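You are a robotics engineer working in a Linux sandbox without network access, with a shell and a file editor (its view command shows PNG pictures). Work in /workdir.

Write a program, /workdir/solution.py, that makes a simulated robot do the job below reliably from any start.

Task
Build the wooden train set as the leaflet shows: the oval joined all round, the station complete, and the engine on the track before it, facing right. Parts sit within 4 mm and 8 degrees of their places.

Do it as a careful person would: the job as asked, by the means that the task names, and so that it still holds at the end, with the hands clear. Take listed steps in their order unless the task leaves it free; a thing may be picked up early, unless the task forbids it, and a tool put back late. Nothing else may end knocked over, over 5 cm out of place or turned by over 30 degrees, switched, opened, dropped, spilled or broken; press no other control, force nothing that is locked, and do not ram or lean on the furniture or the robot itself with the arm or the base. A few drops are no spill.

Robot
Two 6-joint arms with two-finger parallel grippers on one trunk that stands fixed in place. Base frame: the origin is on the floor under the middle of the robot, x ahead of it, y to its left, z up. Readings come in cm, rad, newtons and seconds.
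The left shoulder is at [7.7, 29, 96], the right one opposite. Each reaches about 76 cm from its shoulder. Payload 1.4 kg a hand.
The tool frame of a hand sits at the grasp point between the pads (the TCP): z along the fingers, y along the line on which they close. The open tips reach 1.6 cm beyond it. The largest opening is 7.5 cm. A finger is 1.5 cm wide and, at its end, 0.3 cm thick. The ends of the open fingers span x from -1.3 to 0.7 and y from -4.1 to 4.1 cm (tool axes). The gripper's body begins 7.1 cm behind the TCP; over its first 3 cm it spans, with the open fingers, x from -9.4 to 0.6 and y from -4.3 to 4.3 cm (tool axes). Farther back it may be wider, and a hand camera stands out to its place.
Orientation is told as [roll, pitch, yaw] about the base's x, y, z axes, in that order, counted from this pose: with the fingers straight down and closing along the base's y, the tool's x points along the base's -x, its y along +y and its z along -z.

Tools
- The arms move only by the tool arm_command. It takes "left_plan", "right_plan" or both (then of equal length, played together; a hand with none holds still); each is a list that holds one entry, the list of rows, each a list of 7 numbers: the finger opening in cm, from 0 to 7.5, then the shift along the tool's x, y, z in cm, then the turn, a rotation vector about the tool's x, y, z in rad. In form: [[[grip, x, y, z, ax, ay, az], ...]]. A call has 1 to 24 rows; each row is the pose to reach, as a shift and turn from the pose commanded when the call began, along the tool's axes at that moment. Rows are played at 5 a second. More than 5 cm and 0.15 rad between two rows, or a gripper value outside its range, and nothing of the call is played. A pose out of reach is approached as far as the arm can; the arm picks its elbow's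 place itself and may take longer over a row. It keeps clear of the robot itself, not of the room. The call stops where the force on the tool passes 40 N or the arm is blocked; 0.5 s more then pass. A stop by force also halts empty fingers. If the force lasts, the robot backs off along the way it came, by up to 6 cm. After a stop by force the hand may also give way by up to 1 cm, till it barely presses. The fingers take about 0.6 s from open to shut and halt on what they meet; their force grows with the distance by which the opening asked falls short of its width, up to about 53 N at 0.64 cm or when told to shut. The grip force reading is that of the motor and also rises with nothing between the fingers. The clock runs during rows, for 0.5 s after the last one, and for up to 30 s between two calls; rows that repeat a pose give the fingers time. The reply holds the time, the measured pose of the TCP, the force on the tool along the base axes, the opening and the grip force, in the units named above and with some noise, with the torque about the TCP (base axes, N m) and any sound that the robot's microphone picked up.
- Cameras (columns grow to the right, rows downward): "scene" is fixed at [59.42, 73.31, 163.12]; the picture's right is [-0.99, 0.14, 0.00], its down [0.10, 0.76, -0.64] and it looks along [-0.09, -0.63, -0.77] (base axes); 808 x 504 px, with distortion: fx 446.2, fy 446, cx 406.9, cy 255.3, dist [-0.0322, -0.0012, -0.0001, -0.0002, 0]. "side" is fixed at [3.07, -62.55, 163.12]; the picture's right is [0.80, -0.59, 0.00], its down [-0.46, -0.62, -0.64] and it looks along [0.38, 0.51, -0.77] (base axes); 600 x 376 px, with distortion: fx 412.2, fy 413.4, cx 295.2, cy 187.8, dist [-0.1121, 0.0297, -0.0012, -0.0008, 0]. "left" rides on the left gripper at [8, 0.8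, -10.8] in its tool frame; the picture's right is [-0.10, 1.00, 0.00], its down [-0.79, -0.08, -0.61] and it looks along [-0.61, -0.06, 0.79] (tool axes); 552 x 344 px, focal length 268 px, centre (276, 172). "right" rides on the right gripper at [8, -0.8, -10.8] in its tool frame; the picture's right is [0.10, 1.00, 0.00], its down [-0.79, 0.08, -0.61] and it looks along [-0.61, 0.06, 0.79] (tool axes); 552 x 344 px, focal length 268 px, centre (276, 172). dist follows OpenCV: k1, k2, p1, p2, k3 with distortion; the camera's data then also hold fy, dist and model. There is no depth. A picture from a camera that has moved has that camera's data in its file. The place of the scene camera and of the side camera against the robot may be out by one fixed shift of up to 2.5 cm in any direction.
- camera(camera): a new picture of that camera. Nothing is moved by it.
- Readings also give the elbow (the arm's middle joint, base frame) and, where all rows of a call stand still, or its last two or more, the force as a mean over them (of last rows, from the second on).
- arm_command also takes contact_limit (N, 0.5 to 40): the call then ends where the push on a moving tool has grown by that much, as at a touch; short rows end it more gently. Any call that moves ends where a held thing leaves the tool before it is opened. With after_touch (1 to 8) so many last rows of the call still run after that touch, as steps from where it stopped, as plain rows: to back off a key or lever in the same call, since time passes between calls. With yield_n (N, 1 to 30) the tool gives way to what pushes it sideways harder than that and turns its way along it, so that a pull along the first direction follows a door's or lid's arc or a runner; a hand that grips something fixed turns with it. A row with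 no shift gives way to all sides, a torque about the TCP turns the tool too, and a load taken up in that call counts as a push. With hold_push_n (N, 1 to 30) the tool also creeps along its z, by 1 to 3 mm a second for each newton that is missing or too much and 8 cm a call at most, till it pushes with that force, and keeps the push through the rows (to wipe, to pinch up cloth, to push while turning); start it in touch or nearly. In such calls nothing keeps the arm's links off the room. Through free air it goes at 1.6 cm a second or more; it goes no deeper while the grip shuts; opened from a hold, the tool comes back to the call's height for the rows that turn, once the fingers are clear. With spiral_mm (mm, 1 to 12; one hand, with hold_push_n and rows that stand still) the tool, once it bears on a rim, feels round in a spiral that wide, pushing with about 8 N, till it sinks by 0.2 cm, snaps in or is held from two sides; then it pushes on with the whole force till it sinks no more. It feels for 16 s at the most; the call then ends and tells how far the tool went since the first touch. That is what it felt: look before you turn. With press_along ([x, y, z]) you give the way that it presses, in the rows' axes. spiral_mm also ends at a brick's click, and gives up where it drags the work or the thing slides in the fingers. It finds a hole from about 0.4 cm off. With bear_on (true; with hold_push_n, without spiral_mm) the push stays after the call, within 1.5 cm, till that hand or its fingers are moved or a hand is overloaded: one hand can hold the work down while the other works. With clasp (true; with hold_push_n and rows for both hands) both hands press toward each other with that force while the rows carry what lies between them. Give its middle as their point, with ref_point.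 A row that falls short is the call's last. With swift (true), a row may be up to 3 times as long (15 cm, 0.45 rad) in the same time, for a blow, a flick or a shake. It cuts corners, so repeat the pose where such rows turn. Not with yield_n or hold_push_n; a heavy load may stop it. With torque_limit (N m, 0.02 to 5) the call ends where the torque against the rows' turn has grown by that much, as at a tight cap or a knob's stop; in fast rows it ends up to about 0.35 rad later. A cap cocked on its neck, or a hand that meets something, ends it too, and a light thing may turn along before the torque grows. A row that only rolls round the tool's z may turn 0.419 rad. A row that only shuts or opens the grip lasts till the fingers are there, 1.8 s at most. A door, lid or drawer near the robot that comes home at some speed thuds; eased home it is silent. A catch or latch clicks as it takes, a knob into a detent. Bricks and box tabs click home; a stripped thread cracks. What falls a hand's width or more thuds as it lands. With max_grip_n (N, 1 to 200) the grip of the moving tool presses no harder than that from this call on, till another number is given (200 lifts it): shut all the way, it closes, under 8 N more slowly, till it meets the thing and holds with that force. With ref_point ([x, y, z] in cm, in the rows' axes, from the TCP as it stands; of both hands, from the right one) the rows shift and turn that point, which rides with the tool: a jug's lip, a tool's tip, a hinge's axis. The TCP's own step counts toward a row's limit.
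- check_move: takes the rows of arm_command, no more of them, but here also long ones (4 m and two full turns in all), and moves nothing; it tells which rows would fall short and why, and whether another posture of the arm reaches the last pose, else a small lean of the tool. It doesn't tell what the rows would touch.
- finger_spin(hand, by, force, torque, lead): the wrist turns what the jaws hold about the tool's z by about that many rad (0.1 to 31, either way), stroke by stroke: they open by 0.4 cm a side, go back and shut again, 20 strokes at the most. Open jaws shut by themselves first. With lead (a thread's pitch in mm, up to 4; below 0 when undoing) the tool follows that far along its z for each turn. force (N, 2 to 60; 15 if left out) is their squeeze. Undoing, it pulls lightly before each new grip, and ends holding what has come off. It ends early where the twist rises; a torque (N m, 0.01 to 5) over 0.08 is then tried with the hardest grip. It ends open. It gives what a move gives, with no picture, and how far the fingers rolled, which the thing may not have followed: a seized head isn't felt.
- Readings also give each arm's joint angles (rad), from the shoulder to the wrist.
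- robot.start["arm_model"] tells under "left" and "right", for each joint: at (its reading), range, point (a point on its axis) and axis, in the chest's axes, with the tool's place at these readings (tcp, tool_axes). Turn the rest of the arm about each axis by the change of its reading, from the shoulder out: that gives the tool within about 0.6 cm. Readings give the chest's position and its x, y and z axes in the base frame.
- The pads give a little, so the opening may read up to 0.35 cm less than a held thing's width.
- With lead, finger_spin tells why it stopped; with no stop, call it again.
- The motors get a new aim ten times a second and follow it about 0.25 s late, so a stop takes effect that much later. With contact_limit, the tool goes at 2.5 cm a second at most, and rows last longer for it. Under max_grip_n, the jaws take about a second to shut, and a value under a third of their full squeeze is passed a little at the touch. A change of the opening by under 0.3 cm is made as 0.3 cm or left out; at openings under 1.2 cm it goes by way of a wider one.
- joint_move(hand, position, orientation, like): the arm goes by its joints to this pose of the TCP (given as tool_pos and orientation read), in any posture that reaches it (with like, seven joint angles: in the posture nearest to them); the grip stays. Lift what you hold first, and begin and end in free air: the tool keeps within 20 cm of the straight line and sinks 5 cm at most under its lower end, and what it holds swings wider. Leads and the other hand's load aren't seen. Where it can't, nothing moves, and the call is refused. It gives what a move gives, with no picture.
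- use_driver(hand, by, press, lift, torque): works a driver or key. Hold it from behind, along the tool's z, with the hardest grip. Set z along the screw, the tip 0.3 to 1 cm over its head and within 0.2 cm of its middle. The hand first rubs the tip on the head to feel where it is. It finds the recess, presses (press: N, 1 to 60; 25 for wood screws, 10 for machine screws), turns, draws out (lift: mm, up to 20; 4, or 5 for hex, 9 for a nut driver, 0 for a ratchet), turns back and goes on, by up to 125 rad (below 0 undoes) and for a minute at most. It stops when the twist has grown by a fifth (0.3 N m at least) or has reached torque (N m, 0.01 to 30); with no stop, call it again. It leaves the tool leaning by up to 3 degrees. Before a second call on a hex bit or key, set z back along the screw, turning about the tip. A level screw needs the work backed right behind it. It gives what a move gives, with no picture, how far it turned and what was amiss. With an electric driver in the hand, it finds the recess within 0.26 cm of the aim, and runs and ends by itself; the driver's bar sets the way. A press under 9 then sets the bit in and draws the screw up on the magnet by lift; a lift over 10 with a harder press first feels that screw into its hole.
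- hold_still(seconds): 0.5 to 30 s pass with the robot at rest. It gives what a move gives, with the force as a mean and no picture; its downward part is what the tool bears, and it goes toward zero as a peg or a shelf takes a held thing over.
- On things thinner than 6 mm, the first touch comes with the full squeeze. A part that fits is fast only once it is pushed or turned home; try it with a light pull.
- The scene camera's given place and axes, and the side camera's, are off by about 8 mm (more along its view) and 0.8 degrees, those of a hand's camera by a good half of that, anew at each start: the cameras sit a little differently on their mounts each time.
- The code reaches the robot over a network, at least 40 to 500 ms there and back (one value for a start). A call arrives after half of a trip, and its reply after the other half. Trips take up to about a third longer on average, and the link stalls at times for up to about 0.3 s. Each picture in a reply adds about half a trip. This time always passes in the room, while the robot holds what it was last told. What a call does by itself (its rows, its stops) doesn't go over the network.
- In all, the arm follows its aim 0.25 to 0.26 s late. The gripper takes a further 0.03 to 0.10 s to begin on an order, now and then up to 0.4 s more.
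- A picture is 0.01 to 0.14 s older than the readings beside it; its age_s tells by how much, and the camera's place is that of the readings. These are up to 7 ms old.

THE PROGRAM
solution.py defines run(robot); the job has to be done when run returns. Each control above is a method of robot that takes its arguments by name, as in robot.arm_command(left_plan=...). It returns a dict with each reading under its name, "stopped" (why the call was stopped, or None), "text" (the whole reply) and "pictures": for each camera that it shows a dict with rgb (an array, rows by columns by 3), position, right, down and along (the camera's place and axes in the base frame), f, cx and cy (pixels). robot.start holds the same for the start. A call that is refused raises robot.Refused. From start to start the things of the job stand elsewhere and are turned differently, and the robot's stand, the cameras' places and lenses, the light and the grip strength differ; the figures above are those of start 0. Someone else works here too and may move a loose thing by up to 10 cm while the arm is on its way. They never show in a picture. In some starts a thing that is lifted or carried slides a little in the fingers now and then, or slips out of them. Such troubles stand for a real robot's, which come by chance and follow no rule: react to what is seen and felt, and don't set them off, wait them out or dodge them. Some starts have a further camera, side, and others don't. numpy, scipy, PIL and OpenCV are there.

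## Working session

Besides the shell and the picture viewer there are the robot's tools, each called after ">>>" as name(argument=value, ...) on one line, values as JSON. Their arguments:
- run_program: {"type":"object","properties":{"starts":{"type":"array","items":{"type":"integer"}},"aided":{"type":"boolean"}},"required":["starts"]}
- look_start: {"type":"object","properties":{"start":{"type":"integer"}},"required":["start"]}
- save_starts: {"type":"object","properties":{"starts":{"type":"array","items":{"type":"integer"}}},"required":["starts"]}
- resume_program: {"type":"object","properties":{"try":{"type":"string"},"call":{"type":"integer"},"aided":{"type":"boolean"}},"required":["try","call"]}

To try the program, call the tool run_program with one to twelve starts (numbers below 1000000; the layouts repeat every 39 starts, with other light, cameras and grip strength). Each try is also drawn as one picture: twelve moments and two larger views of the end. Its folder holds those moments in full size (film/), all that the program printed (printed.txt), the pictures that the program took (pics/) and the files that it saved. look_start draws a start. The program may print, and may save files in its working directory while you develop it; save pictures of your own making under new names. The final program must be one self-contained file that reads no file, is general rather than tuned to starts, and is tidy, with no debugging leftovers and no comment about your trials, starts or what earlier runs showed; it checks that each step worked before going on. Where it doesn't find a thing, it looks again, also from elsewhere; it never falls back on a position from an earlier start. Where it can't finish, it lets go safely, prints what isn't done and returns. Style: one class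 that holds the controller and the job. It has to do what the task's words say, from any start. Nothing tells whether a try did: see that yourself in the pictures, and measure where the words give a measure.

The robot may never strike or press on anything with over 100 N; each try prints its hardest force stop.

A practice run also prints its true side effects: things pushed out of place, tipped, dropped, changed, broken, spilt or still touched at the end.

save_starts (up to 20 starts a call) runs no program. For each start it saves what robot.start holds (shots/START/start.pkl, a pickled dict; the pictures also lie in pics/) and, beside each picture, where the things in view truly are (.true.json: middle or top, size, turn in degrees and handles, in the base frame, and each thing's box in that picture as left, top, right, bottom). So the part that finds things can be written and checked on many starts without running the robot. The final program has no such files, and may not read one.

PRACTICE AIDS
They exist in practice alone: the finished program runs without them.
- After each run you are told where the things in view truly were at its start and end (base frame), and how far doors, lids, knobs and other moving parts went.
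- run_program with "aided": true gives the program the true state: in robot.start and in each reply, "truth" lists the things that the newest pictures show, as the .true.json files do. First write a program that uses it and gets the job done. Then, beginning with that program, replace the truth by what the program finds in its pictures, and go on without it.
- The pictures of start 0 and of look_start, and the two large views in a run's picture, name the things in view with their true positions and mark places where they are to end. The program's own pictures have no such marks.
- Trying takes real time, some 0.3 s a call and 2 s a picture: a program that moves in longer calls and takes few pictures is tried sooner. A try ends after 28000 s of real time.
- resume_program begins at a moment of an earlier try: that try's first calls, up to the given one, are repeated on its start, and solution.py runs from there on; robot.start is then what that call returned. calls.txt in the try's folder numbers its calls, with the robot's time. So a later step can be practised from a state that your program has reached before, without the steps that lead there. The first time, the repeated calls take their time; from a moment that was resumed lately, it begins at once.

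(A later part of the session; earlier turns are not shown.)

>>> run_program(starts=[231,232,233,250,255,266,278,289,294,300,305,311])

```text
start 231: the program ran to its end; ended at 713 s after 553 calls; force stops 0; side effects: none; picture: runs/053_start231/film.png
truly, at the start (base frame, cm): toy station middle [35.6, 8.4, 74.9], turned -73.0 degrees; curved track middle [47.4, -8.0, 74.6], turned -22.0 degrees; curved track middle [38.8, -28.0, 74.6], turned 157.0 degrees; curved track middle [33.6, -11.7, 74.6], turned 87.0 degrees; curved track middle [23.5, -13.6, 74.6], turned -83.0 degrees; straight track middle [21.6, -31.1, 74.6], turned -83.0 degrees; curved track middle [51.6, 28.6, 74.6], turned 84.0 degrees; curved track middle [35.3, 28.2, 74.6], turned -156.0 degrees; curved track middle [38.7, 43.0, 74.6], turned 14.0 degrees; curved track middle [23.2, 38.2, 74.6], turned -88.0 degrees; toy engine middle [36.7, 53.4, 76.6], turned 151.0 degrees; roof post middle [57.0, -25.5, 77.0], turned -14.0 degrees; roof post middle [39.1, -34.7, 77.0], turned -35.0 degrees; toy signal middle [55.8, -14.1, 77.5], turned -71.0 degrees; toy tree middle [49.3, 60.3, 77.3], turned 18.0 degrees; toy tree middle [42.7, -19.4, 77.3], turned 79.0 degrees
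truly, at the end (base frame, cm): toy station middle [30.2, 6.1, 74.9], turned -90.0 degrees; curved track middle [39.5, -10.0, 74.6], turned 23.0 degrees; curved track middle [26.3, 16.7, 74.6], turned -113.0 degrees; curved track middle [26.5, -5.2, 74.6], turned -68.0 degrees; curved track middle [32.0, -10.3, 74.6], turned -22.0 degrees; straight track middle [45.5, 6.9, 74.6], turned 90.0 degrees; curved track middle [44.7, -4.6, 74.6], turned 67.0 degrees; curved track middle [44.4, 17.3, 74.6], turned 113.0 degrees; curved track middle [38.8, 22.5, 74.6], turned 157.0 degrees; curved track middle [31.5, 22.2, 74.6], turned -158.0 degrees; toy engine middle [25.3, 5.9, 77.6], turned -90.0 degrees; roof post middle [31.4, 3.1, 77.5], turned 69.0 degrees; roof post middle [31.5, 9.1, 77.5], turned -127.0 degrees; toy signal middle [29.3, -1.4, 78.0], turned -91.0 degrees; toy tree middle [35.3, -1.4, 77.8], turned -51.0 degrees; toy tree middle [35.5, 13.5, 77.8], turned 96.0 degrees
2 retries;  [553 t=712] END sta 0.0/0.0/0, cur 0.3/0.1/0, cur 0.5/-0.0/1, cur 0.8/0.0/0, cur 1.2/0.3/0, str 0.7/-0.1/1, cur 0.6/-0.0/1, cur 1.4/-0.0/0, cur 0.8/-0.0/0, cur 0.7/0.1/0, eng 2.1/-0.0/0, sig 1.1/-0.0/0, tre 0.4/-0.1/0, tre 0.5/-0.1/0, pos 0.5/0.0/0, pos 0.1/-0.0/0, roo 0.9/0.1/1

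start 232: the program ran to its end; ended at 692 s after 546 calls; force stops 0; side effects: none; picture: runs/053_start232/film.png
truly, at the start (base frame, cm): toy station middle [42.1, 14.6, 74.9], turned -39.0 degrees; curved track middle [59.5, -10.3, 74.6], turned 5.0 degrees; curved track middle [49.6, -9.0, 74.6], turned 91.0 degrees; curved track middle [42.6, -18.9, 74.6], turned -86.0 degrees; curved track middle [37.6, -5.6, 74.6], turned -85.0 degrees; straight track middle [38.9, -30.8, 74.6], turned 11.0 degrees; curved track middle [67.4, 34.1, 74.6], turned 155.0 degrees; curved track middle [55.9, 37.4, 74.6], turned -96.0 degrees; curved track middle [45.7, 37.6, 74.6], turned 84.0 degrees; curved track middle [31.8, 32.3, 74.6], turned -86.0 degrees; toy engine middle [30.9, 54.6, 76.6], turned 82.0 degrees; roof post middle [43.3, -10.4, 77.0], turned -55.0 degrees; roof post middle [61.8, -2.6, 77.0], turned -179.0 degrees; toy signal middle [49.9, -24.4, 77.5], turned -57.0 degrees; toy tree middle [39.3, 49.9, 77.3], turned -122.0 degrees; toy tree middle [52.5, -35.6, 77.3], turned -8.0 degrees
truly, at the end (base frame, cm): toy station middle [35.3, -3.4, 74.9], turned -89.0 degrees; curved track middle [45.0, -19.3, 74.6], turned 23.0 degrees; curved track middle [31.9, -14.9, 74.6], turned -66.0 degrees; curved track middle [49.9, -13.7, 74.6], turned 68.0 degrees; curved track middle [37.5, -19.8, 74.6], turned -21.0 degrees; straight track middle [50.5, -2.2, 74.6], turned 91.0 degrees; curved track middle [31.1, 7.1, 74.6], turned -111.0 degrees; curved track middle [36.1, 12.7, 74.6], turned -157.0 degrees; curved track middle [43.5, 13.2, 74.6], turned 159.0 degrees; curved track middle [49.2, 8.2, 74.6], turned 114.0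 degrees; toy engine middle [30.4, -3.4, 77.6], turned -89.0 degrees; roof post middle [36.4, -0.4, 77.5], turned -169.0 degrees; roof post middle [36.5, -6.4, 77.5], turned -25.0 degrees; toy signal middle [34.6, -10.9, 78.0], turned -89.0 degrees; toy tree middle [40.4, 4.2, 77.8], turned 148.0 degrees; toy tree middle [40.6, -10.8, 77.8], turned 55.0 degrees
2 retries;  [546 t=692] END sta 0.0/0.0/0, cur 1.0/0.1/0, cur 1.1/0.1/0, cur 0.3/-0.0/0, cur 0.2/-0.0/0, str 0.7/-0.1/0, cur 0.6/-0.1/1, cur 1.3/-0.1/0, cur 0.4/-0.1/0, cur 0.9/0.0/1, eng 1.1/-0.1/0, sig 0.5/-0.1/0, tre 0.5/-0.1/0, tre 0.1/-0.1/0, pos 0.5/-0.0/0, pos 0.3/0.0/0, roo 0.5/0.2/0

start 233: the program ran to its end; ended at 662 s after 517 calls; force stops 0; side effects: none; picture: runs/053_start233/film.png
truly, at the start (base frame, cm): toy station middle [40.2, 1.7, 74.9], turned -7.0 degrees; curved track middle [53.6, -24.3, 74.6], turned 101.0 degrees; curved track middle [45.0, -23.9, 74.6], turned 93.0 degrees; curved track middle [37.5, -23.6, 74.6], turned -87.0 degrees; curved track middle [28.3, -23.0, 74.6], turned -76.0 degrees; straight track middle [41.5, -34.8, 74.6], turned -6.0 degrees; curved track middle [57.3, 25.7, 74.6], turned -70.0 degrees; curved track middle [58.0, 12.5, 74.6], turned -166.0 degrees; curved track middle [41.6, 18.8, 74.6], turned -112.0 degrees; curved track middle [33.0, 25.2, 74.6], turned -92.0 degrees; toy engine middle [38.0, 44.0, 76.6], turned 26.0 degrees; roof post middle [30.9, -12.4, 77.0], turned 24.0 degrees; roof post middle [67.8, -34.9, 77.0], turned -57.0 degrees; toy signal middle [61.2, -23.7, 77.5], turned -110.0 degrees; toy tree middle [40.6, 52.6, 77.3], turned -2.0 degrees; toy tree middle [26.0, -35.2, 77.3], turned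 136.0 degrees
truly, at the end (base frame, cm): toy station middle [30.2, -6.8, 74.9], turned -89.0 degrees; curved track middle [44.9, -17.1, 74.6], turned 68.0 degrees; curved track middle [39.9, -22.6, 74.6], turned 24.0 degrees; curved track middle [32.5, -23.2, 74.6], turned -21.0 degrees; curved track middle [26.9, -18.3, 74.6], turned -66.0 degrees; straight track middle [45.5, -5.5, 74.6], turned 91.0 degrees; curved track middle [30.9, 9.4, 74.6], turned -156.0 degrees; curved track middle [26.1, 3.6, 74.6], turned -111.0 degrees; curved track middle [44.1, 5.0, 74.6], turned 114.0 degrees; curved track middle [38.3, 9.9, 74.6], turned 158.0 degrees; toy engine middle [25.4, -6.9, 77.6], turned -88.0 degrees; roof post middle [31.2, -3.7, 77.5], turned -70.0 degrees; roof post middle [31.4, -9.8, 77.5], turned 71.0 degrees; toy signal middle [29.5, -14.3, 78.0], turned -88.0 degrees; toy tree middle [35.1, 0.8, 77.8], turned -67.0 degrees; toy tree middle [35.5, -14.1, 77.8], turned 148.0 degrees
0 retries;  [517 t=662] END sta 0.0/0.0/0, cur 0.7/0.0/1, cur 1.6/0.0/0, cur 1.4/-0.0/1, cur 1.5/-0.0/1, str 0.8/0.0/0, cur 1.5/0.1/0, cur 0.9/0.0/0, cur 0.7/0.0/1, cur 1.2/0.1/0, eng 0.4/0.2/0, sig 0.8/0.0/0, tre 0.9/0.0/0, tre 0.7/-0.1/0, pos 0.2/-0.0/0, pos 0.2/0.0/0, roo 1.5/0.2/0

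start 250: the program ran to its end; ended at 876 s after 559 calls; force stops 0; side effects: none; picture: runs/053_start250/film.png
truly, at the start (base frame, cm): toy station middle [41.6, 1.3, 74.9], turned -40.0 degrees; curved track middle [74.1, -32.5, 74.6], turned 21.0 degrees; curved track middle [58.9, -22.8, 74.6], turned -85.0 degrees; curved track middle [47.8, -30.9, 74.6], turned 52.0 degrees; curved track middle [37.4, -26.8, 74.6], turned -97.0 degrees; straight track middle [41.0, -48.0, 74.6], turned -27.0 degrees; curved track middle [63.9, 39.9, 74.6], turned 152.0 degrees; curved track middle [43.3, 19.8, 74.6], turned -80.0 degrees; curved track middle [50.8, 37.4, 74.6], turned 79.0 degrees; curved track middle [40.9, 33.0, 74.6], turned -108.0 degrees; toy engine middle [33.9, 58.0, 76.6], turned -18.0 degrees; roof post middle [50.1, -12.6, 77.0], turned 35.0 degrees; roof post middle [55.2, -39.3, 77.0], turned -161.0 degrees; toy signal middle [66.7, -23.7, 77.5], turned -67.0 degrees; toy tree middle [42.1, 46.5, 77.3], turned 47.0 degrees; toy tree middle [72.8, -40.6, 77.3], turned -83.0 degrees
truly, at the end (base frame, cm): toy station middle [35.1, 6.1, 74.9], turned -89.0 degrees; curved track middle [31.1, 16.6, 74.6], turned -112.0 degrees; curved track middle [36.0, 22.2, 74.6], turned -157.0 degrees; curved track middle [37.1, -10.3, 74.6], turned -22.0 degrees; curved track middle [44.7, -9.8, 74.6], turned 23.0 degrees; straight track middle [50.4, 7.2, 74.6], turned 91.0 degrees; curved track middle [43.4, 22.6, 74.6], turned 158.0 degrees; curved track middle [49.0, 17.7, 74.6], turned 114.0 degrees; curved track middle [31.6, -5.3, 74.6], turned -67.0 degrees; curved track middle [49.7, -4.3, 74.6], turned 68.0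 degrees; toy engine middle [30.2, 6.1, 77.6], turned -90.0 degrees; roof post middle [36.2, 9.1, 77.5], turned 71.0 degrees; roof post middle [36.2, 3.1, 77.5], turned -120.0 degrees; toy signal middle [34.3, -1.5, 78.0], turned -89.0 degrees; toy tree middle [40.1, 13.7, 77.8], turned -9.0 degrees; toy tree middle [40.3, -1.3, 77.8], turned -8.0 degrees
1 retries;  [559 t=876] END sta 0.0/0.0/0, cur 0.6/-0.0/0, cur 0.5/0.0/0, cur 0.8/0.0/0, cur 1.6/0.0/0, str 0.9/-0.0/1, cur 1.1/-0.1/1, cur 0.4/-0.1/0, cur 0.9/-0.1/1, cur 1.3/-0.0/0, eng 0.7/0.4/1, sig 1.1/-0.1/1, tre 0.1/0.0/0, tre 0.4/-0.0/0, pos 0.3/0.0/0, pos 0.2/0.0/0, roo 0.5/0.1/0

start 255: the program ran to its end; ended at 643 s after 522 calls; force stops 0; side effects: none; picture: runs/053_start255/film.png
truly, at the start (base frame, cm): toy station middle [31.1, 9.4, 74.9], turned 177.0 degrees; curved track middle [59.3, -22.0, 74.6], turned -87.0 degrees; curved track middle [43.0, -10.1, 74.6], turned 78.0 degrees; curved track middle [36.0, -22.7, 74.6], turned -92.0 degrees; curved track middle [28.2, -6.3, 74.6], turned -109.0 degrees; straight track middle [30.8, -33.2, 74.6], turned -7.0 degrees; curved track middle [51.9, 19.3, 74.6], turned -85.0 degrees; curved track middle [43.1, 27.6, 74.6], turned -81.0 degrees; curved track middle [33.8, 32.1, 74.6], turned 105.0 degrees; curved track middle [24.6, 33.3, 74.6], turned -97.0 degrees; toy engine middle [28.3, 50.2, 76.6], turned 15.0 degrees; roof post middle [64.2, -6.6, 77.0], turned -143.0 degrees; roof post middle [43.9, -18.2, 77.0], turned 139.0 degrees; toy signal middle [47.5, -19.8, 77.5], turned -70.0 degrees; toy tree middle [43.2, 56.1, 77.3], turned 114.0 degrees; toy tree middle [55.6, -2.6, 77.3], turned -77.0 degrees
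truly, at the end (base frame, cm): toy station middle [31.1, -3.9, 74.9], turned -90.0 degrees; curved track middle [45.5, -14.4, 74.6], turned 67.0 degrees; curved track middle [27.5, -15.3, 74.6], turned -67.0 degrees; curved track middle [33.0, -20.3, 74.6], turned -22.0 degrees; curved track middle [40.6, -19.9, 74.6], turned 23.0 degrees; straight track middle [46.5, -2.9, 74.6], turned 90.0 degrees; curved track middle [32.1, 12.2, 74.6], turned -158.0 degrees; curved track middle [39.7, 12.5, 74.6], turned 157.0 degrees; curved track middle [45.1, 7.5, 74.6], turned 113.0 degrees; curved track middle [27.1, 6.8, 74.6], turned -112.0 degrees; toy engine middle [26.3, -3.8, 77.6], turned -90.0 degrees; roof post middle [32.2, -6.9, 77.5], turned 165.0 degrees; roof post middle [32.2, -0.9, 77.5], turned 1.0 degrees; toy signal middle [30.2, -11.3, 78.0], turned -90.0 degrees; toy tree middle [36.2, 3.6, 77.8], turned 18.0 degrees; toy tree middle [36.2, -11.3, 77.8], turned -101.0 degrees
0 retries;  [522 t=643] END sta 0.0/0.0/0, cur 0.6/0.0/0, cur 0.3/-0.0/0, cur 1.3/-0.1/0, cur 0.4/-0.1/0, str 1.5/-0.0/0, cur 0.3/-0.1/0, cur 0.3/-0.1/0, cur 0.4/-0.0/0, cur 0.9/0.1/1, eng 0.4/-0.0/0, sig 0.7/-0.1/0, tre 0.7/0.0/0, tre 0.5/-0.2/0, pos 0.3/0.0/0, pos 0.2/-0.0/0, roo 0.1/0.2/0

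start 266: the program ran to its end; ended at 634 s after 512 calls; force stops 0; side effects: none; picture: runs/053_start266/film.png
truly, at the start (base frame, cm): toy station middle [39.4, 0.6, 74.9], turned -56.0 degrees; curved track middle [55.3, -21.8, 74.6], turned -30.0 degrees; curved track middle [44.5, -18.0, 74.6], turned 108.0 degrees; curved track middle [33.6, -21.9, 74.6], turned -126.0 degrees; curved track middle [22.3, -23.1, 74.6], turned -104.0 degrees; straight track middle [33.0, -47.4, 74.6], turned -121.0 degrees; curved track middle [50.2, 32.9, 74.6], turned -31.0 degrees; curved track middle [41.4, 20.5, 74.6], turned 49.0 degrees; curved track middle [32.6, 38.2, 74.6], turned -81.0 degrees; curved track middle [28.4, 21.1, 74.6], turned -113.0 degrees; toy engine middle [22.7, 47.3, 76.6], turned -16.0 degrees; roof post middle [56.8, -6.3, 77.0], turned 161.0 degrees; roof post middle [21.5, -11.2, 77.0], turned 18.0 degrees; toy signal middle [49.6, -37.3, 77.5], turned -117.0 degrees; toy tree middle [52.5, 22.4, 77.3], turned -140.0 degrees; toy tree middle [44.7, -45.4, 77.3], turned -173.0 degrees
truly, at the end (base frame, cm): toy station middle [30.5, -5.8, 74.9], turned -90.0 degrees; curved track middle [45.1, -16.3, 74.6], turned 68.0 degrees; curved track middle [32.5, -22.2, 74.6], turned -22.0 degrees; curved track middle [27.0, -17.2, 74.6], turned -67.0 degrees; curved track middle [40.0, -21.9, 74.6], turned 22.0 degrees; straight track middle [45.8, -4.9, 74.6], turned 91.0 degrees; curved track middle [26.6, 4.7, 74.6], turned -112.0 degrees; curved track middle [31.5, 10.2, 74.6], turned -157.0 degrees; curved track middle [44.5, 5.7, 74.6], turned 113.0 degrees; curved track middle [39.0, 10.7, 74.6],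 turned 158.0 degrees; toy engine middle [25.6, -5.7, 77.6], turned -89.0 degrees; roof post middle [31.7, -8.8, 77.5], turned -72.0 degrees; roof post middle [31.6, -2.8, 77.5], turned -2.0 degrees; toy signal middle [29.7, -13.4, 78.0], turned -89.0 degrees; toy tree middle [35.7, -13.2, 77.8], turned -163.0 degrees; toy tree middle [35.5, 1.7, 77.8], turned -121.0 degrees
0 retries;  [512 t=634] END sta 0.0/0.0/0, cur 0.4/0.1/0, cur 0.9/-0.0/0, cur 1.6/-0.0/1, cur 2.0/-0.0/0, str 1.0/-0.1/0, cur 0.7/0.0/0, cur 0.8/-0.1/1, cur 1.1/0.0/0, cur 1.1/0.0/1, eng 1.8/0.0/0, sig 1.1/0.0/0, tre 0.5/-0.1/0, tre 0.2/-0.2/0, pos 0.2/0.0/0, pos 0.2/0.0/0, roo 0.2/0.3/0

start 278: the program ran to its end; ended at 706 s after 562 calls; force stops 0; side effects: none; picture: runs/053_start278/film.png
truly, at the start (base frame, cm): toy station middle [27.8, 3.3, 74.9], turned -84.0 degrees; curved track middle [46.6, -9.3, 74.6], turned -11.0 degrees; curved track middle [35.6, -20.5, 74.6], turned 94.0 degrees; curved track middle [28.7, -22.7, 74.6], turned -92.0 degrees; curved track middle [18.1, -22.6, 74.6], turned -98.0 degrees; straight track middle [21.2, -33.0, 74.6], turned -8.0 degrees; curved track middle [51.3, 28.9, 74.6], turned -14.0 degrees; curved track middle [39.3, 38.0, 74.6], turned -85.0 degrees; curved track middle [24.4, 20.2, 74.6], turned 147.0 degrees; curved track middle [23.8, 40.6, 74.6], turned 169.0 degrees; toy engine middle [19.9, 49.4, 76.6], turned 17.0 degrees; roof post middle [61.4, -32.8, 77.0], turned 86.0 degrees; roof post middle [36.8, -30.2, 77.0], turned -65.0 degrees; toy signal middle [54.5, -15.8, 77.5], turned -85.0 degrees; toy tree middle [30.9, 29.2, 77.3], turned 59.0 degrees; toy tree middle [53.2, -20.5, 77.3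], turned -100.0 degrees
truly, at the end (base frame, cm): toy station middle [30.8, 3.8, 74.9], turned -91.0 degrees; curved track middle [39.8, -12.4, 74.6], turned 22.0 degrees; curved track middle [32.5, -12.6, 74.6], turned -23.0 degrees; curved track middle [45.0, -7.0, 74.6], turned 67.0 degrees; curved track middle [27.0, 14.4, 74.6], turned -113.0 degrees; straight track middle [46.1, 4.5, 74.6], turned 89.0 degrees; curved track middle [32.1, 19.9, 74.6], turned -158.0 degrees; curved track middle [27.1, -7.5, 74.6], turned -69.0 degrees; curved track middle [45.1, 15.0, 74.6], turned 112.0 degrees; curved track middle [39.7, 20.1, 74.6], turned 157.0 degrees; toy engine middle [25.9, 3.8, 77.6], turned -91.0 degrees; roof post middle [32.1, 6.7, 77.5], turned -35.0 degrees; toy signal middle [29.8, -3.7, 78.0], turned -91.0 degrees; toy tree middle [36.1, 11.2, 77.8], turned 27.0 degrees; toy tree middle [35.8, -3.9, 77.8], turned -54.0 degrees; station roof middle [31.9, 3.7, 81.0], turned 88.0 degrees
0 retries;  [562 t=706] END sta 0.0/0.0/0, cur 1.1/0.1/0, cur 0.6/-0.1/0, cur 0.4/-0.0/0, cur 0.4/-0.0/1, str 1.2/-0.0/0, cur 1.4/-0.1/0, cur 1.0/0.0/0, cur 1.3/0.0/0, cur 1.0/0.0/1, eng 0.7/0.0/0, sig 0.7/-0.1/0, tre 0.5/-0.1/0, tre 1.1/-0.0/0, pos 0.2/0.0/0, pos 0.4/0.0/0, roo 0.6/0.0/1

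start 289: the program ran to its end; ended at 802 s after 556 calls; force stops 0; side effects: none; picture: runs/053_start289/film.png
truly, at the start (base frame, cm): toy station middle [41.6, 1.3, 74.9], turned -40.0 degrees; curved track middle [74.1, -32.5, 74.6], turned 21.0 degrees; curved track middle [58.9, -22.8, 74.6], turned -85.0 degrees; curved track middle [47.8, -30.9, 74.6], turned 52.0 degrees; curved track middle [37.4, -26.8, 74.6], turned -97.0 degrees; straight track middle [41.0, -48.0, 74.6], turned -27.0 degrees; curved track middle [63.9, 39.9, 74.6], turned 152.0 degrees; curved track middle [43.3, 19.8, 74.6], turned -80.0 degrees; curved track middle [50.8, 37.4, 74.6], turned 79.0 degrees; curved track middle [40.9, 33.0, 74.6], turned -108.0 degrees; toy engine middle [33.9, 58.0, 76.6], turned -18.0 degrees; roof post middle [50.1, -12.6, 77.0], turned 35.0 degrees; roof post middle [55.2, -39.3, 77.0], turned -161.0 degrees; toy signal middle [66.7, -23.7, 77.5], turned -67.0 degrees; toy tree middle [42.1, 46.5, 77.3], turned 47.0 degrees; toy tree middle [72.8, -40.6, 77.3], turned -83.0 degrees
truly, at the end (base frame, cm): toy station middle [35.0, 6.0, 74.9], turned -90.0 degrees; curved track middle [31.0, 16.6, 74.6], turned -112.0 degrees; curved track middle [36.1, 22.1, 74.6], turned -158.0 degrees; curved track middle [37.0, -10.5, 74.6], turned -22.0 degrees; curved track middle [44.4, -10.1, 74.6], turned 23.0 degrees; straight track middle [50.2, 6.9, 74.6], turned 91.0 degrees; curved track middle [43.5, 22.5, 74.6], turned 158.0 degrees; curved track middle [49.1, 17.4, 74.6], turned 113.0 degrees; curved track middle [31.4, -5.5, 74.6], turned -67.0 degrees; curved track middle [49.4, -4.6, 74.6], turned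 68.0 degrees; toy engine middle [30.2, 6.0, 77.6], turned -90.0 degrees; roof post middle [36.2, 8.9, 77.5], turned 72.0 degrees; roof post middle [36.3, 2.9, 77.5], turned -125.0 degrees; toy signal middle [34.1, -1.5, 78.0], turned -90.0 degrees; toy tree middle [40.2, 13.5, 77.8], turned -8.0 degrees; toy tree middle [40.2, -1.5, 77.8], turned -70.0 degrees
0 retries;  [556 t=802] END sta 0.0/0.0/0, cur 0.8/-0.0/0, cur 0.6/-0.0/0, cur 0.8/-0.1/0, cur 0.5/-0.1/1, str 0.7/-0.1/1, cur 1.0/-0.0/0, cur 1.3/-0.1/1, cur 0.7/-0.1/1, cur 1.6/-0.0/1, eng 0.1/0.2/0, sig 0.9/-0.0/0, tre 0.7/-0.1/0, tre 0.2/0.0/0, pos 0.3/-0.0/0, pos 0.5/-0.0/0, roo 1.3/0.8/0

start 294: the program ran to its end; ended at 739 s after 616 calls; force stops 0; side effects: none; picture: runs/053_start294/film.png
truly, at the start (base frame, cm): toy station middle [31.1, 9.4, 74.9], turned 177.0 degrees; curved track middle [59.3, -22.0, 74.6], turned -87.0 degrees; curved track middle [43.0, -10.1, 74.6], turned 78.0 degrees; curved track middle [36.0, -22.7, 74.6], turned -92.0 degrees; curved track middle [28.2, -6.3, 74.6], turned -109.0 degrees; straight track middle [30.8, -33.2, 74.6], turned -7.0 degrees; curved track middle [51.9, 19.3, 74.6], turned -85.0 degrees; curved track middle [43.1, 27.6, 74.6], turned -81.0 degrees; curved track middle [33.8, 32.1, 74.6], turned 105.0 degrees; curved track middle [24.6, 33.3, 74.6], turned -97.0 degrees; toy engine middle [28.3, 50.2, 76.6], turned 15.0 degrees; roof post middle [64.2, -6.6, 77.0], turned -143.0 degrees; roof post middle [43.9, -18.2, 77.0], turned 139.0 degrees; toy signal middle [47.5, -19.8, 77.5], turned -70.0 degrees; toy tree middle [43.2, 56.1, 77.3], turned 114.0 degrees; toy tree middle [55.6, -2.6, 77.3], turned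 -77.0 degrees
truly, at the end (base frame, cm): toy station middle [31.0, -3.8, 74.9], turned -90.0 degrees; curved track middle [45.4, -14.2, 74.6], turned 68.0 degrees; curved track middle [27.4, -15.1, 74.6], turned -67.0 degrees; curved track middle [33.0, -20.2, 74.6], turned -22.0 degrees; curved track middle [39.5, 12.6, 74.6], turned 158.0 degrees; straight track middle [46.3, -2.9, 74.6], turned 90.0 degrees; curved track middle [32.0, 12.3, 74.6], turned -158.0 degrees; curved track middle [40.4, -19.9, 74.6], turned 23.0 degrees; curved track middle [45.0, 7.6, 74.6], turned 113.0 degrees; curved track middle [26.9, 6.8, 74.6], turned -111.0 degrees; toy engine middle [26.2, -3.8, 77.6], turned -88.0 degrees; roof post middle [32.1, -6.8, 77.5], turned -108.0 degrees; roof post middle [32.1, -0.8, 77.5], turned 6.0 degrees; toy signal middle [30.1, -11.3, 78.0], turned -90.0 degrees; toy tree middle [36.1, 3.7, 77.8], turned 25.0 degrees; toy tree middle [36.1, -11.2, 77.8], turned -46.0 degrees
2 retries;  [616 t=739] END sta 0.0/0.0/0, cur 0.5/0.1/0, cur 0.9/0.1/0, cur 1.3/0.0/0, cur 0.3/0.0/0, str 0.6/-0.0/0, cur 0.5/-0.1/1, cur 0.8/0.0/0, cur 0.6/-0.0/1, cur 1.5/0.1/1, eng 0.4/0.1/1, sig 0.9/-0.1/1, tre 0.8/-0.1/0, tre 0.5/-0.1/0, pos 0.4/0.0/0, pos 0.3/0.0/0, roo 0.9/0.1/0

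start 300: the program ran to its end; ended at 802 s after 595 calls; force stops 0; side effects: none; picture: runs/053_start300/film.png
truly, at the start (base frame, cm): toy station middle [38.7, 18.6, 74.9], turned -107.0 degrees; curved track middle [67.7, -13.3, 74.6], turned 10.0 degrees; curved track middle [39.5, -6.3, 74.6], turned 61.0 degrees; curved track middle [45.8, -18.9, 74.6], turned 164.0 degrees; curved track middle [27.7, -2.6, 74.6], turned -95.0 degrees; straight track middle [36.8, -27.3, 74.6], turned -6.0 degrees; curved track middle [64.2, 47.9, 74.6], turned -83.0 degrees; curved track middle [50.7, 39.6, 74.6], turned 96.0 degrees; curved track middle [38.4, 40.3, 74.6], turned 77.0 degrees; curved track middle [26.4, 38.7, 74.6], turned -89.0 degrees; toy engine middle [29.2, 56.2, 76.6], turned 165.0 degrees; roof post middle [51.5, -31.7, 77.0], turned 151.0 degrees; roof post middle [24.3, -30.8, 77.0], turned -64.0 degrees; toy signal middle [54.3, -24.7, 77.5], turned -70.0 degrees; toy tree middle [71.0, 47.1, 77.3], turned -85.0 degrees; toy tree middle [44.9, -38.9, 77.3], turned -92.0 degrees
truly, at the end (base frame, cm): toy station middle [32.6, 2.1, 74.9], turned -90.0 degrees; curved track middle [33.8, 18.2, 74.6], turned -158.0 degrees; curved track middle [29.0, -9.3, 74.6], turned -68.0 degrees; curved track middle [41.9, -14.0, 74.6], turned 22.0 degrees; curved track middle [34.5, -14.3, 74.6], turned -23.0 degrees; straight track middle [48.0, 3.0, 74.6], turned 90.0 degrees; curved track middle [28.7, 12.7, 74.6], turned -113.0 degrees; curved track middle [47.0, -8.5, 74.6], turned 68.0 degrees; curved track middle [41.2, 18.6, 74.6], turned 157.0 degrees; curved track middle [46.8, 13.5, 74.6], turned 112.0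 degrees; toy engine middle [27.7, 2.2, 77.6], turned -90.0 degrees; roof post middle [33.8, 5.1, 77.5], turned -149.0 degrees; roof post middle [33.8, -0.9, 77.5], turned -2.0 degrees; toy signal middle [31.8, -5.4, 78.0], turned -90.0 degrees; toy tree middle [37.8, -5.3, 77.8], turned -160.0 degrees; toy tree middle [37.8, 9.6, 77.8], turned -77.0 degrees
1 retries;  [595 t=802] END sta 0.0/0.0/0, cur 0.7/0.1/0, cur 0.7/0.0/0, cur 2.3/-0.0/1, cur 1.0/0.0/0, str 0.6/-0.1/0, cur 1.3/0.1/0, cur 2.1/0.1/1, cur 0.5/0.1/0, cur 0.2/0.1/0, eng 1.3/0.0/0, sig 0.6/0.1/0, tre 0.4/-0.1/0, tre 0.5/-0.0/0, pos 0.9/-0.0/0, pos 0.4/0.0/0, roo 0.8/0.5/1

start 305: the program ran to its end; ended at 747 s after 586 calls; force stops 0; side effects: none; picture: runs/053_start305/film.png
truly, at the start (base frame, cm): toy station middle [39.4, 0.6, 74.9], turned -56.0 degrees; curved track middle [55.3, -21.8, 74.6], turned -30.0 degrees; curved track middle [44.5, -18.0, 74.6], turned 108.0 degrees; curved track middle [33.6, -21.9, 74.6], turned -126.0 degrees; curved track middle [22.3, -23.1, 74.6], turned -104.0 degrees; straight track middle [33.0, -47.4, 74.6], turned -121.0 degrees; curved track middle [50.2, 32.9, 74.6], turned -31.0 degrees; curved track middle [41.4, 20.5, 74.6], turned 49.0 degrees; curved track middle [32.6, 38.2, 74.6], turned -81.0 degrees; curved track middle [28.4, 21.1, 74.6], turned -113.0 degrees; toy engine middle [22.7, 47.3, 76.6], turned -16.0 degrees; roof post middle [56.8, -6.3, 77.0], turned 161.0 degrees; roof post middle [21.5, -11.2, 77.0], turned 18.0 degrees; toy signal middle [49.6, -37.3, 77.5], turned -117.0 degrees; toy tree middle [52.5, 22.4, 77.3], turned -140.0 degrees; toy tree middle [44.7, -45.4, 77.3], turned -173.0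 degrees
truly, at the end (base frame, cm): toy station middle [30.5, 6.2, 74.9], turned -90.0 degrees; curved track middle [39.9, -9.9, 74.6], turned 23.0 degrees; curved track middle [32.4, -10.3, 74.6], turned -23.0 degrees; curved track middle [31.7, 22.3, 74.6], turned -158.0 degrees; curved track middle [26.5, 16.8, 74.6], turned -113.0 degrees; straight track middle [45.8, 7.0, 74.6], turned 90.0 degrees; curved track middle [44.7, 17.5, 74.6], turned 112.0 degrees; curved track middle [39.1, 22.6, 74.6], turned 157.0 degrees; curved track middle [26.9, -5.2, 74.6], turned -68.0 degrees; curved track middle [44.8, -4.5, 74.6], turned 67.0 degrees; toy engine middle [25.8, 6.2, 77.5], turned -90.0 degrees; roof post middle [31.6, 3.1, 77.5], turned 41.0 degrees; toy signal middle [29.6, -1.3, 78.0], turned -89.0 degrees; toy tree middle [35.6, 13.7, 77.8], turned -129.0 degrees; toy tree middle [35.6, -1.3, 77.8], turned 91.0 degrees; station roof middle [31.6, 6.3, 81.0], turned -90.0 degrees
2 retries;  [586 t=747] END sta 0.0/0.0/0, cur 0.4/0.1/0, cur 0.9/0.1/0, cur 0.9/-0.0/0, cur 1.4/0.1/0, str 0.7/-0.0/0, cur 0.7/-0.0/0, cur 0.8/0.1/0, cur 0.5/0.1/0, cur 1.0/0.1/0, eng 0.4/0.1/0, sig 0.5/-0.1/1, tre 0.8/-0.1/0, tre 0.5/-0.2/0, pos 0.4/0.0/0, pos 0.7/0.0/0, roo 1.1/0.3/0

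start 311: the program ran to its end; ended at 650 s after 537 calls; force stops 0; side effects: none; picture: runs/053_start311/film.png
truly, at the start (base frame, cm): toy station middle [40.2, 1.7, 74.9], turned -7.0 degrees; curved track middle [53.6, -24.3, 74.6], turned 101.0 degrees; curved track middle [45.0, -23.9, 74.6], turned 93.0 degrees; curved track middle [37.5, -23.6, 74.6], turned -87.0 degrees; curved track middle [28.3, -23.0, 74.6], turned -76.0 degrees; straight track middle [41.5, -34.8, 74.6], turned -6.0 degrees; curved track middle [57.3, 25.7, 74.6], turned -70.0 degrees; curved track middle [58.0, 12.5, 74.6], turned -166.0 degrees; curved track middle [41.6, 18.8, 74.6], turned -112.0 degrees; curved track middle [33.0, 25.2, 74.6], turned -92.0 degrees; toy engine middle [38.0, 44.0, 76.6], turned 26.0 degrees; roof post middle [30.9, -12.4, 77.0], turned 24.0 degrees; roof post middle [67.8, -34.9, 77.0], turned -57.0 degrees; toy signal middle [61.2, -23.7, 77.5], turned -110.0 degrees; toy tree middle [40.6, 52.6, 77.3], turned -2.0 degrees; toy tree middle [26.0, -35.2, 77.3], turned 136.0 degrees
truly, at the end (base frame, cm): toy station middle [30.2, -6.9, 74.9], turned -89.0 degrees; curved track middle [44.9, -17.2, 74.6], turned 68.0 degrees; curved track middle [39.8, -22.9, 74.6], turned 23.0 degrees; curved track middle [32.4, -23.3, 74.6], turned -22.0 degrees; curved track middle [26.8, -18.3, 74.6], turned -67.0 degrees; straight track middle [45.5, -5.8, 74.6], turned 91.0 degrees; curved track middle [31.2, 9.2, 74.6], turned -157.0 degrees; curved track middle [26.2, 3.6, 74.6], turned -112.0 degrees; curved track middle [44.2, 4.7, 74.6], turned 114.0 degrees; curved track middle [38.6, 9.7, 74.6], turned 158.0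 degrees; toy engine middle [25.4, -6.9, 77.6], turned -89.0 degrees; roof post middle [31.3, -3.9, 77.5], turned 86.0 degrees; roof post middle [31.4, -10.0, 77.5], turned -24.0 degrees; toy signal middle [29.5, -14.5, 78.0], turned -89.0 degrees; toy tree middle [35.3, 0.7, 77.8], turned -68.0 degrees; toy tree middle [35.5, -14.3, 77.8], turned 150.0 degrees
1 retries;  [537 t=650] END sta 0.0/0.0/0, cur 0.6/-0.0/0, cur 1.0/-0.1/0, cur 0.7/-0.0/0, cur 0.9/0.1/0, str 1.3/-0.0/0, cur 1.0/0.1/0, cur 1.3/0.0/1, cur 0.6/-0.0/0, cur 0.2/-0.0/0, eng 1.0/0.2/0, sig 1.2/-0.1/1, tre 0.5/-0.0/0, tre 0.5/-0.2/0, pos 0.4/-0.0/0, pos 0.7/0.0/0, roo 0.6/0.0/0
```

```bash
cd /workdir && ls && cat lg2.sh && ./lg2.sh 053 'Setb|drag|tipped|lost|touch|stray' | head -60
```

```text
D.npy
__pycache__
an1.py
an10.py
an2.py
an3.py
an4.py
an5.py
an6.py
an7.py
an8.py
an9.py
build.py
c0.pkl
c1.pkl
calls.py
cl.py
col.py
col2.pkl
core.py
dev
dims.py
dv.py
e_1.py
e_2.py
ed.py
ed2.py
endviews.py
final_v1.py
fing.pkl
kin.py
kin2.py
lc.py
lg.sh
lg2.sh
lint.py
lv.py
lw.py
lz.py
m044.txt
m_199.png
m_200.png
m_a.png
m_b.png
m_c.png
m_d.png
meas.py
miss0.pkl
miss1.pkl
mont.py
obs.pkl
obs.py
p1.py
p2.py
p3.py
pics
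rect.py
replay.py
resume.txt
runs
shape.py
shots
side.py
solution.py
src
src_v1
src_v2
src_v3
src_v4
src_v5
src_v6
src_v7
src_v8
src_v9
start0
strip.py
strip2.py
t1.py
t10.py
t11.py
t12.py
t13.py
t14.py
t15.py
t16.py
t17.py
t18.py
t19.py
t2.py
t20.py
t21.py
t22.py
t23.py
t24.py
t25.py
t26.py
t27.py
t28.py
t29.py
t3.py
t30.py
t31.py
t32.py
t33.py
t34.py
t35.py
t36.py
t37.py
t38.py
t39.py
t4.py
t40.py
t41.py
t42.py
t43.py
t44.py
t45.py
t46.py
t47.py
t48.py
t49.py
t5.py
t50.py
t51.py
t52.py
t53.py
t54.py
t55.py
t56.py
t57.py
t58.py
t59.py
t6.py
t60.py
t61.py
t62.py
t63.py
t64.py
t7.py
t8.py
t9.py
tr.py
tr.sh
v
#!/bin/bash
for d in /workdir/runs/$1*; do echo "== $d"; grep -v '^  \[' $d/log.txt | grep -v "travel hits\| END " | awk '{k=$3; if(k=="search"&&p=="search"){n++} else {if(n)print "+"n" searches"; n=0; print}; p=k}' | sed 's/\[\([0-9]*\) t=[0-9]*\]/\1/; s/  */ /g; s/; the commanded.*//' | grep -E "${2:-.}" | cut -c1-100 | tr '\n' '|'; echo; done
== /workdir/runs/053_start231
Setback: the station is not where it was expected|Setback: the fingers do not get round the signal|481 stray None|
== /workdir/runs/053_start232
Setback: the fingers did not close on the station as they should|Setback: the curve is not where it was expected|
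== /workdir/runs/053_start233
432 stray 3|432 touch up 3 0.35 False|
== /workdir/runs/053_start250
Setback: the curve is not where it was expected|363 stray None|
== /workdir/runs/053_start255

== /workdir/runs/053_start266

== /workdir/runs/053_start278
298 drag curve 4.62 (array([6.76, 1.81, 0. ]), np.False_)|
== /workdir/runs/053_start289
509 stray None|
== /workdir/runs/053_start294
Setback: the curve is not where it was expected|Setback: the curve does not go into its seat|589 stray 4|589 touch up 4 0.36 False|
== /workdir/runs/053_start300
Setback: the fingers did not close on the station as they should|350 drag curve 1.02 (array([-4.95, -4.95, 0. ]), np.True_)|367 stray None|
== /workdir/runs/053_start305
Setback: the curve is not where it was expected|Setback: the left arm was stopped: stopped in row 6 (left hand): the held thing left the tool|320 lost curve [ 33.11 -20.82 0. ]|
== /workdir/runs/053_start311
Setback: the left arm was stopped: stopped in row 5 (left hand): the held thing left the tool|500 lost roof [47.39 45.38 0. ]|
```

```bash
cd /workdir && cat build.py && wc -l src/*.py && cat lint.py && cat meas.py
```

```text
import glob,sys,re
src=''.join(open(f).read() for f in sorted(glob.glob('/workdir/src/*.py')))
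open('/workdir/core.py','w').write(src)
if len(sys.argv)>1:
    if sys.argv[1]=='final': open('/workdir/solution.py','w').write(''.join(l for l in src.splitlines(True) if not l.rstrip().endswith('# dev')))
    else: open('/workdir/solution.py','w').write(src+'\n\n'+'\n\n'.join(open(f'/workdir/dev/{n}.py').read() for n in sys.argv[1:]))
    90 src/10_head.py
   120 src/20_arm.py
   323 src/30_models.py
   398 src/40_vision.py
    71 src/45_leaflet.py
   490 src/50_class.py
   840 src/60_work.py
  2332 total
import ast,re,sys,builtins,symtable
src=open('solution.py').read();tree=ast.parse(src)
words=re.findall(r'[A-Za-z_]\w*',re.sub(r'""".*?"""','',src,flags=re.S))
from collections import Counter
c=Counter(words)
defs=set()
for n in ast.walk(tree):
    if isinstance(n,(ast.FunctionDef,ast.ClassDef)): defs.add(n.name)
for n in tree.body:
    if isinstance(n,ast.Assign):
        for t in n.targets:
            for m in ast.walk(t):
                if isinstance(m,ast.Name): defs.add(m.id)
    if isinstance(n,(ast.Import,ast.ImportFrom)):
        for a in n.names: defs.add(a.asname or a.name)
print('unused',[d for d in defs if c[d]<2])
# undefined globals
top=symtable.symtable(src,'s','exec');g={s.get_name() for s in top.get_symbols() if s.is_assigned() or s.is_imported() or s.is_namespace()}
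def walk(t):
    for s in t.get_symbols():
        if s.is_global() and s.get_name() not in g and not hasattr(builtins,s.get_name()): print('undefined',s.get_name(),t.get_name())
        if t.get_type()=='function' or str(t.get_type()).lower().endswith('function'):
            if s.is_local() and not s.is_referenced() and s.get_name()!='_' and not any(s.get_name() in [x.get_name() for x in ch.get_symbols()] for ch in t.get_children()): print('unused local',s.get_name(),t.get_name())
            if s.is_local() and s.get_name() in g: print('shadows',s.get_name(),t.get_name())
    for ch in t.get_children(): walk(ch)
walk(top)
# attributes set but never read
st={n.attr for n in ast.walk(tree) if isinstance(n,ast.Attribute) and isinstance(n.ctx,ast.Store)}|{k.arg for n in ast.walk(tree) if isinstance(n,ast.Call) and getattr(n.func,'id','')=='Record' for k in n.keywords}
ld={n.attr for n in ast.walk(tree) if isinstance(n,ast.Attribute) and isinstance(n.ctx,ast.Load)}
print('attrs never read',st-ld)
L=src.split('\n')
for i,l in enumerate(L):
    if l!=l.rstrip(): print('trailing',i+1)
    if len(l)>100: print('long',i+1)
    if re.match(r'(def |class |# -----)',l):
        if not(L[i-1]=='' and (L[i-2]=='' and L[i-3]!='' or L[i-2].startswith('# -----'))): print('blank before',i+1,l[:40],[x[:20] for x in L[i-3:i]])
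    if '# -----' in l and len(l)!=98: print('rule',i+1,len(l))
    if l=='' and L[i-1]=='' and i+1<len(L) and L[i+1].startswith(' '): print('double blank',i+1)
# order: station x y yaw; 9 track pieces x y yaw; engine x y yaw; 2 posts x y; signal x y yaw; 2 trees x y
import sys,numpy as np
from core import *
from scipy.optimize import linear_sum_assignment as lsa
def mid(step):
    return carry(step.pose,[step.shape.centre])[0,:2] if step.track or step.kind=='station' else step.pose[:2,3]
for line in open(sys.argv[1]):
    n,*v=line.split();v=np.array(v,float);assert len(v)==44,(n,len(v))
    st,tr,en,po,si,te=v[:3],v[3:30].reshape(9,3),v[30:33],v[33:37].reshape(2,2),v[37:40],v[40:44].reshape(2,2)
    best=None
    for yaw in np.radians(st[2]+np.linspace(-.5,.5,11)):   # the station's turn is told in whole degrees
        R=turn(2,yaw)[:2,:2];at=lambda s:st[:2]+R@(mid(s)-mid(STEPS[0]))
        def match(P,steps):
            D=np.linalg.norm(P[:,None,:2]-np.array([at(s) for s in steps]),axis=2);i,j=lsa(D);return D[i,j],j
        d=np.r_[match(po,STEPS[14:16])[0],match(te,STEPS[12:14])[0],match(si[None],STEPS[11:12])[0]]
        if best is None or (d**2).sum()<best[0]:
            t,j=match(tr,STEPS[1:10]);a=[abs(np.degrees(wrap(np.radians(y)-yaw-yaw_of(STEPS[1+k].pose)))) for y,k in zip(tr[:,2],j)]
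            best=((d**2).sum(),t.max(),max(a),match(en[None],STEPS[10:11])[0][0],abs(en[2]-np.degrees(yaw)),d.max(),abs(si[2]-np.degrees(yaw)))
    print(n,'track %.1f mm %.1f deg | engine %.1f mm %.1f deg | dowels %.1f mm, signal %.1f deg'%(best[1]*10,best[2],best[3]*10,best[4],best[5]*10,best[6]))
```

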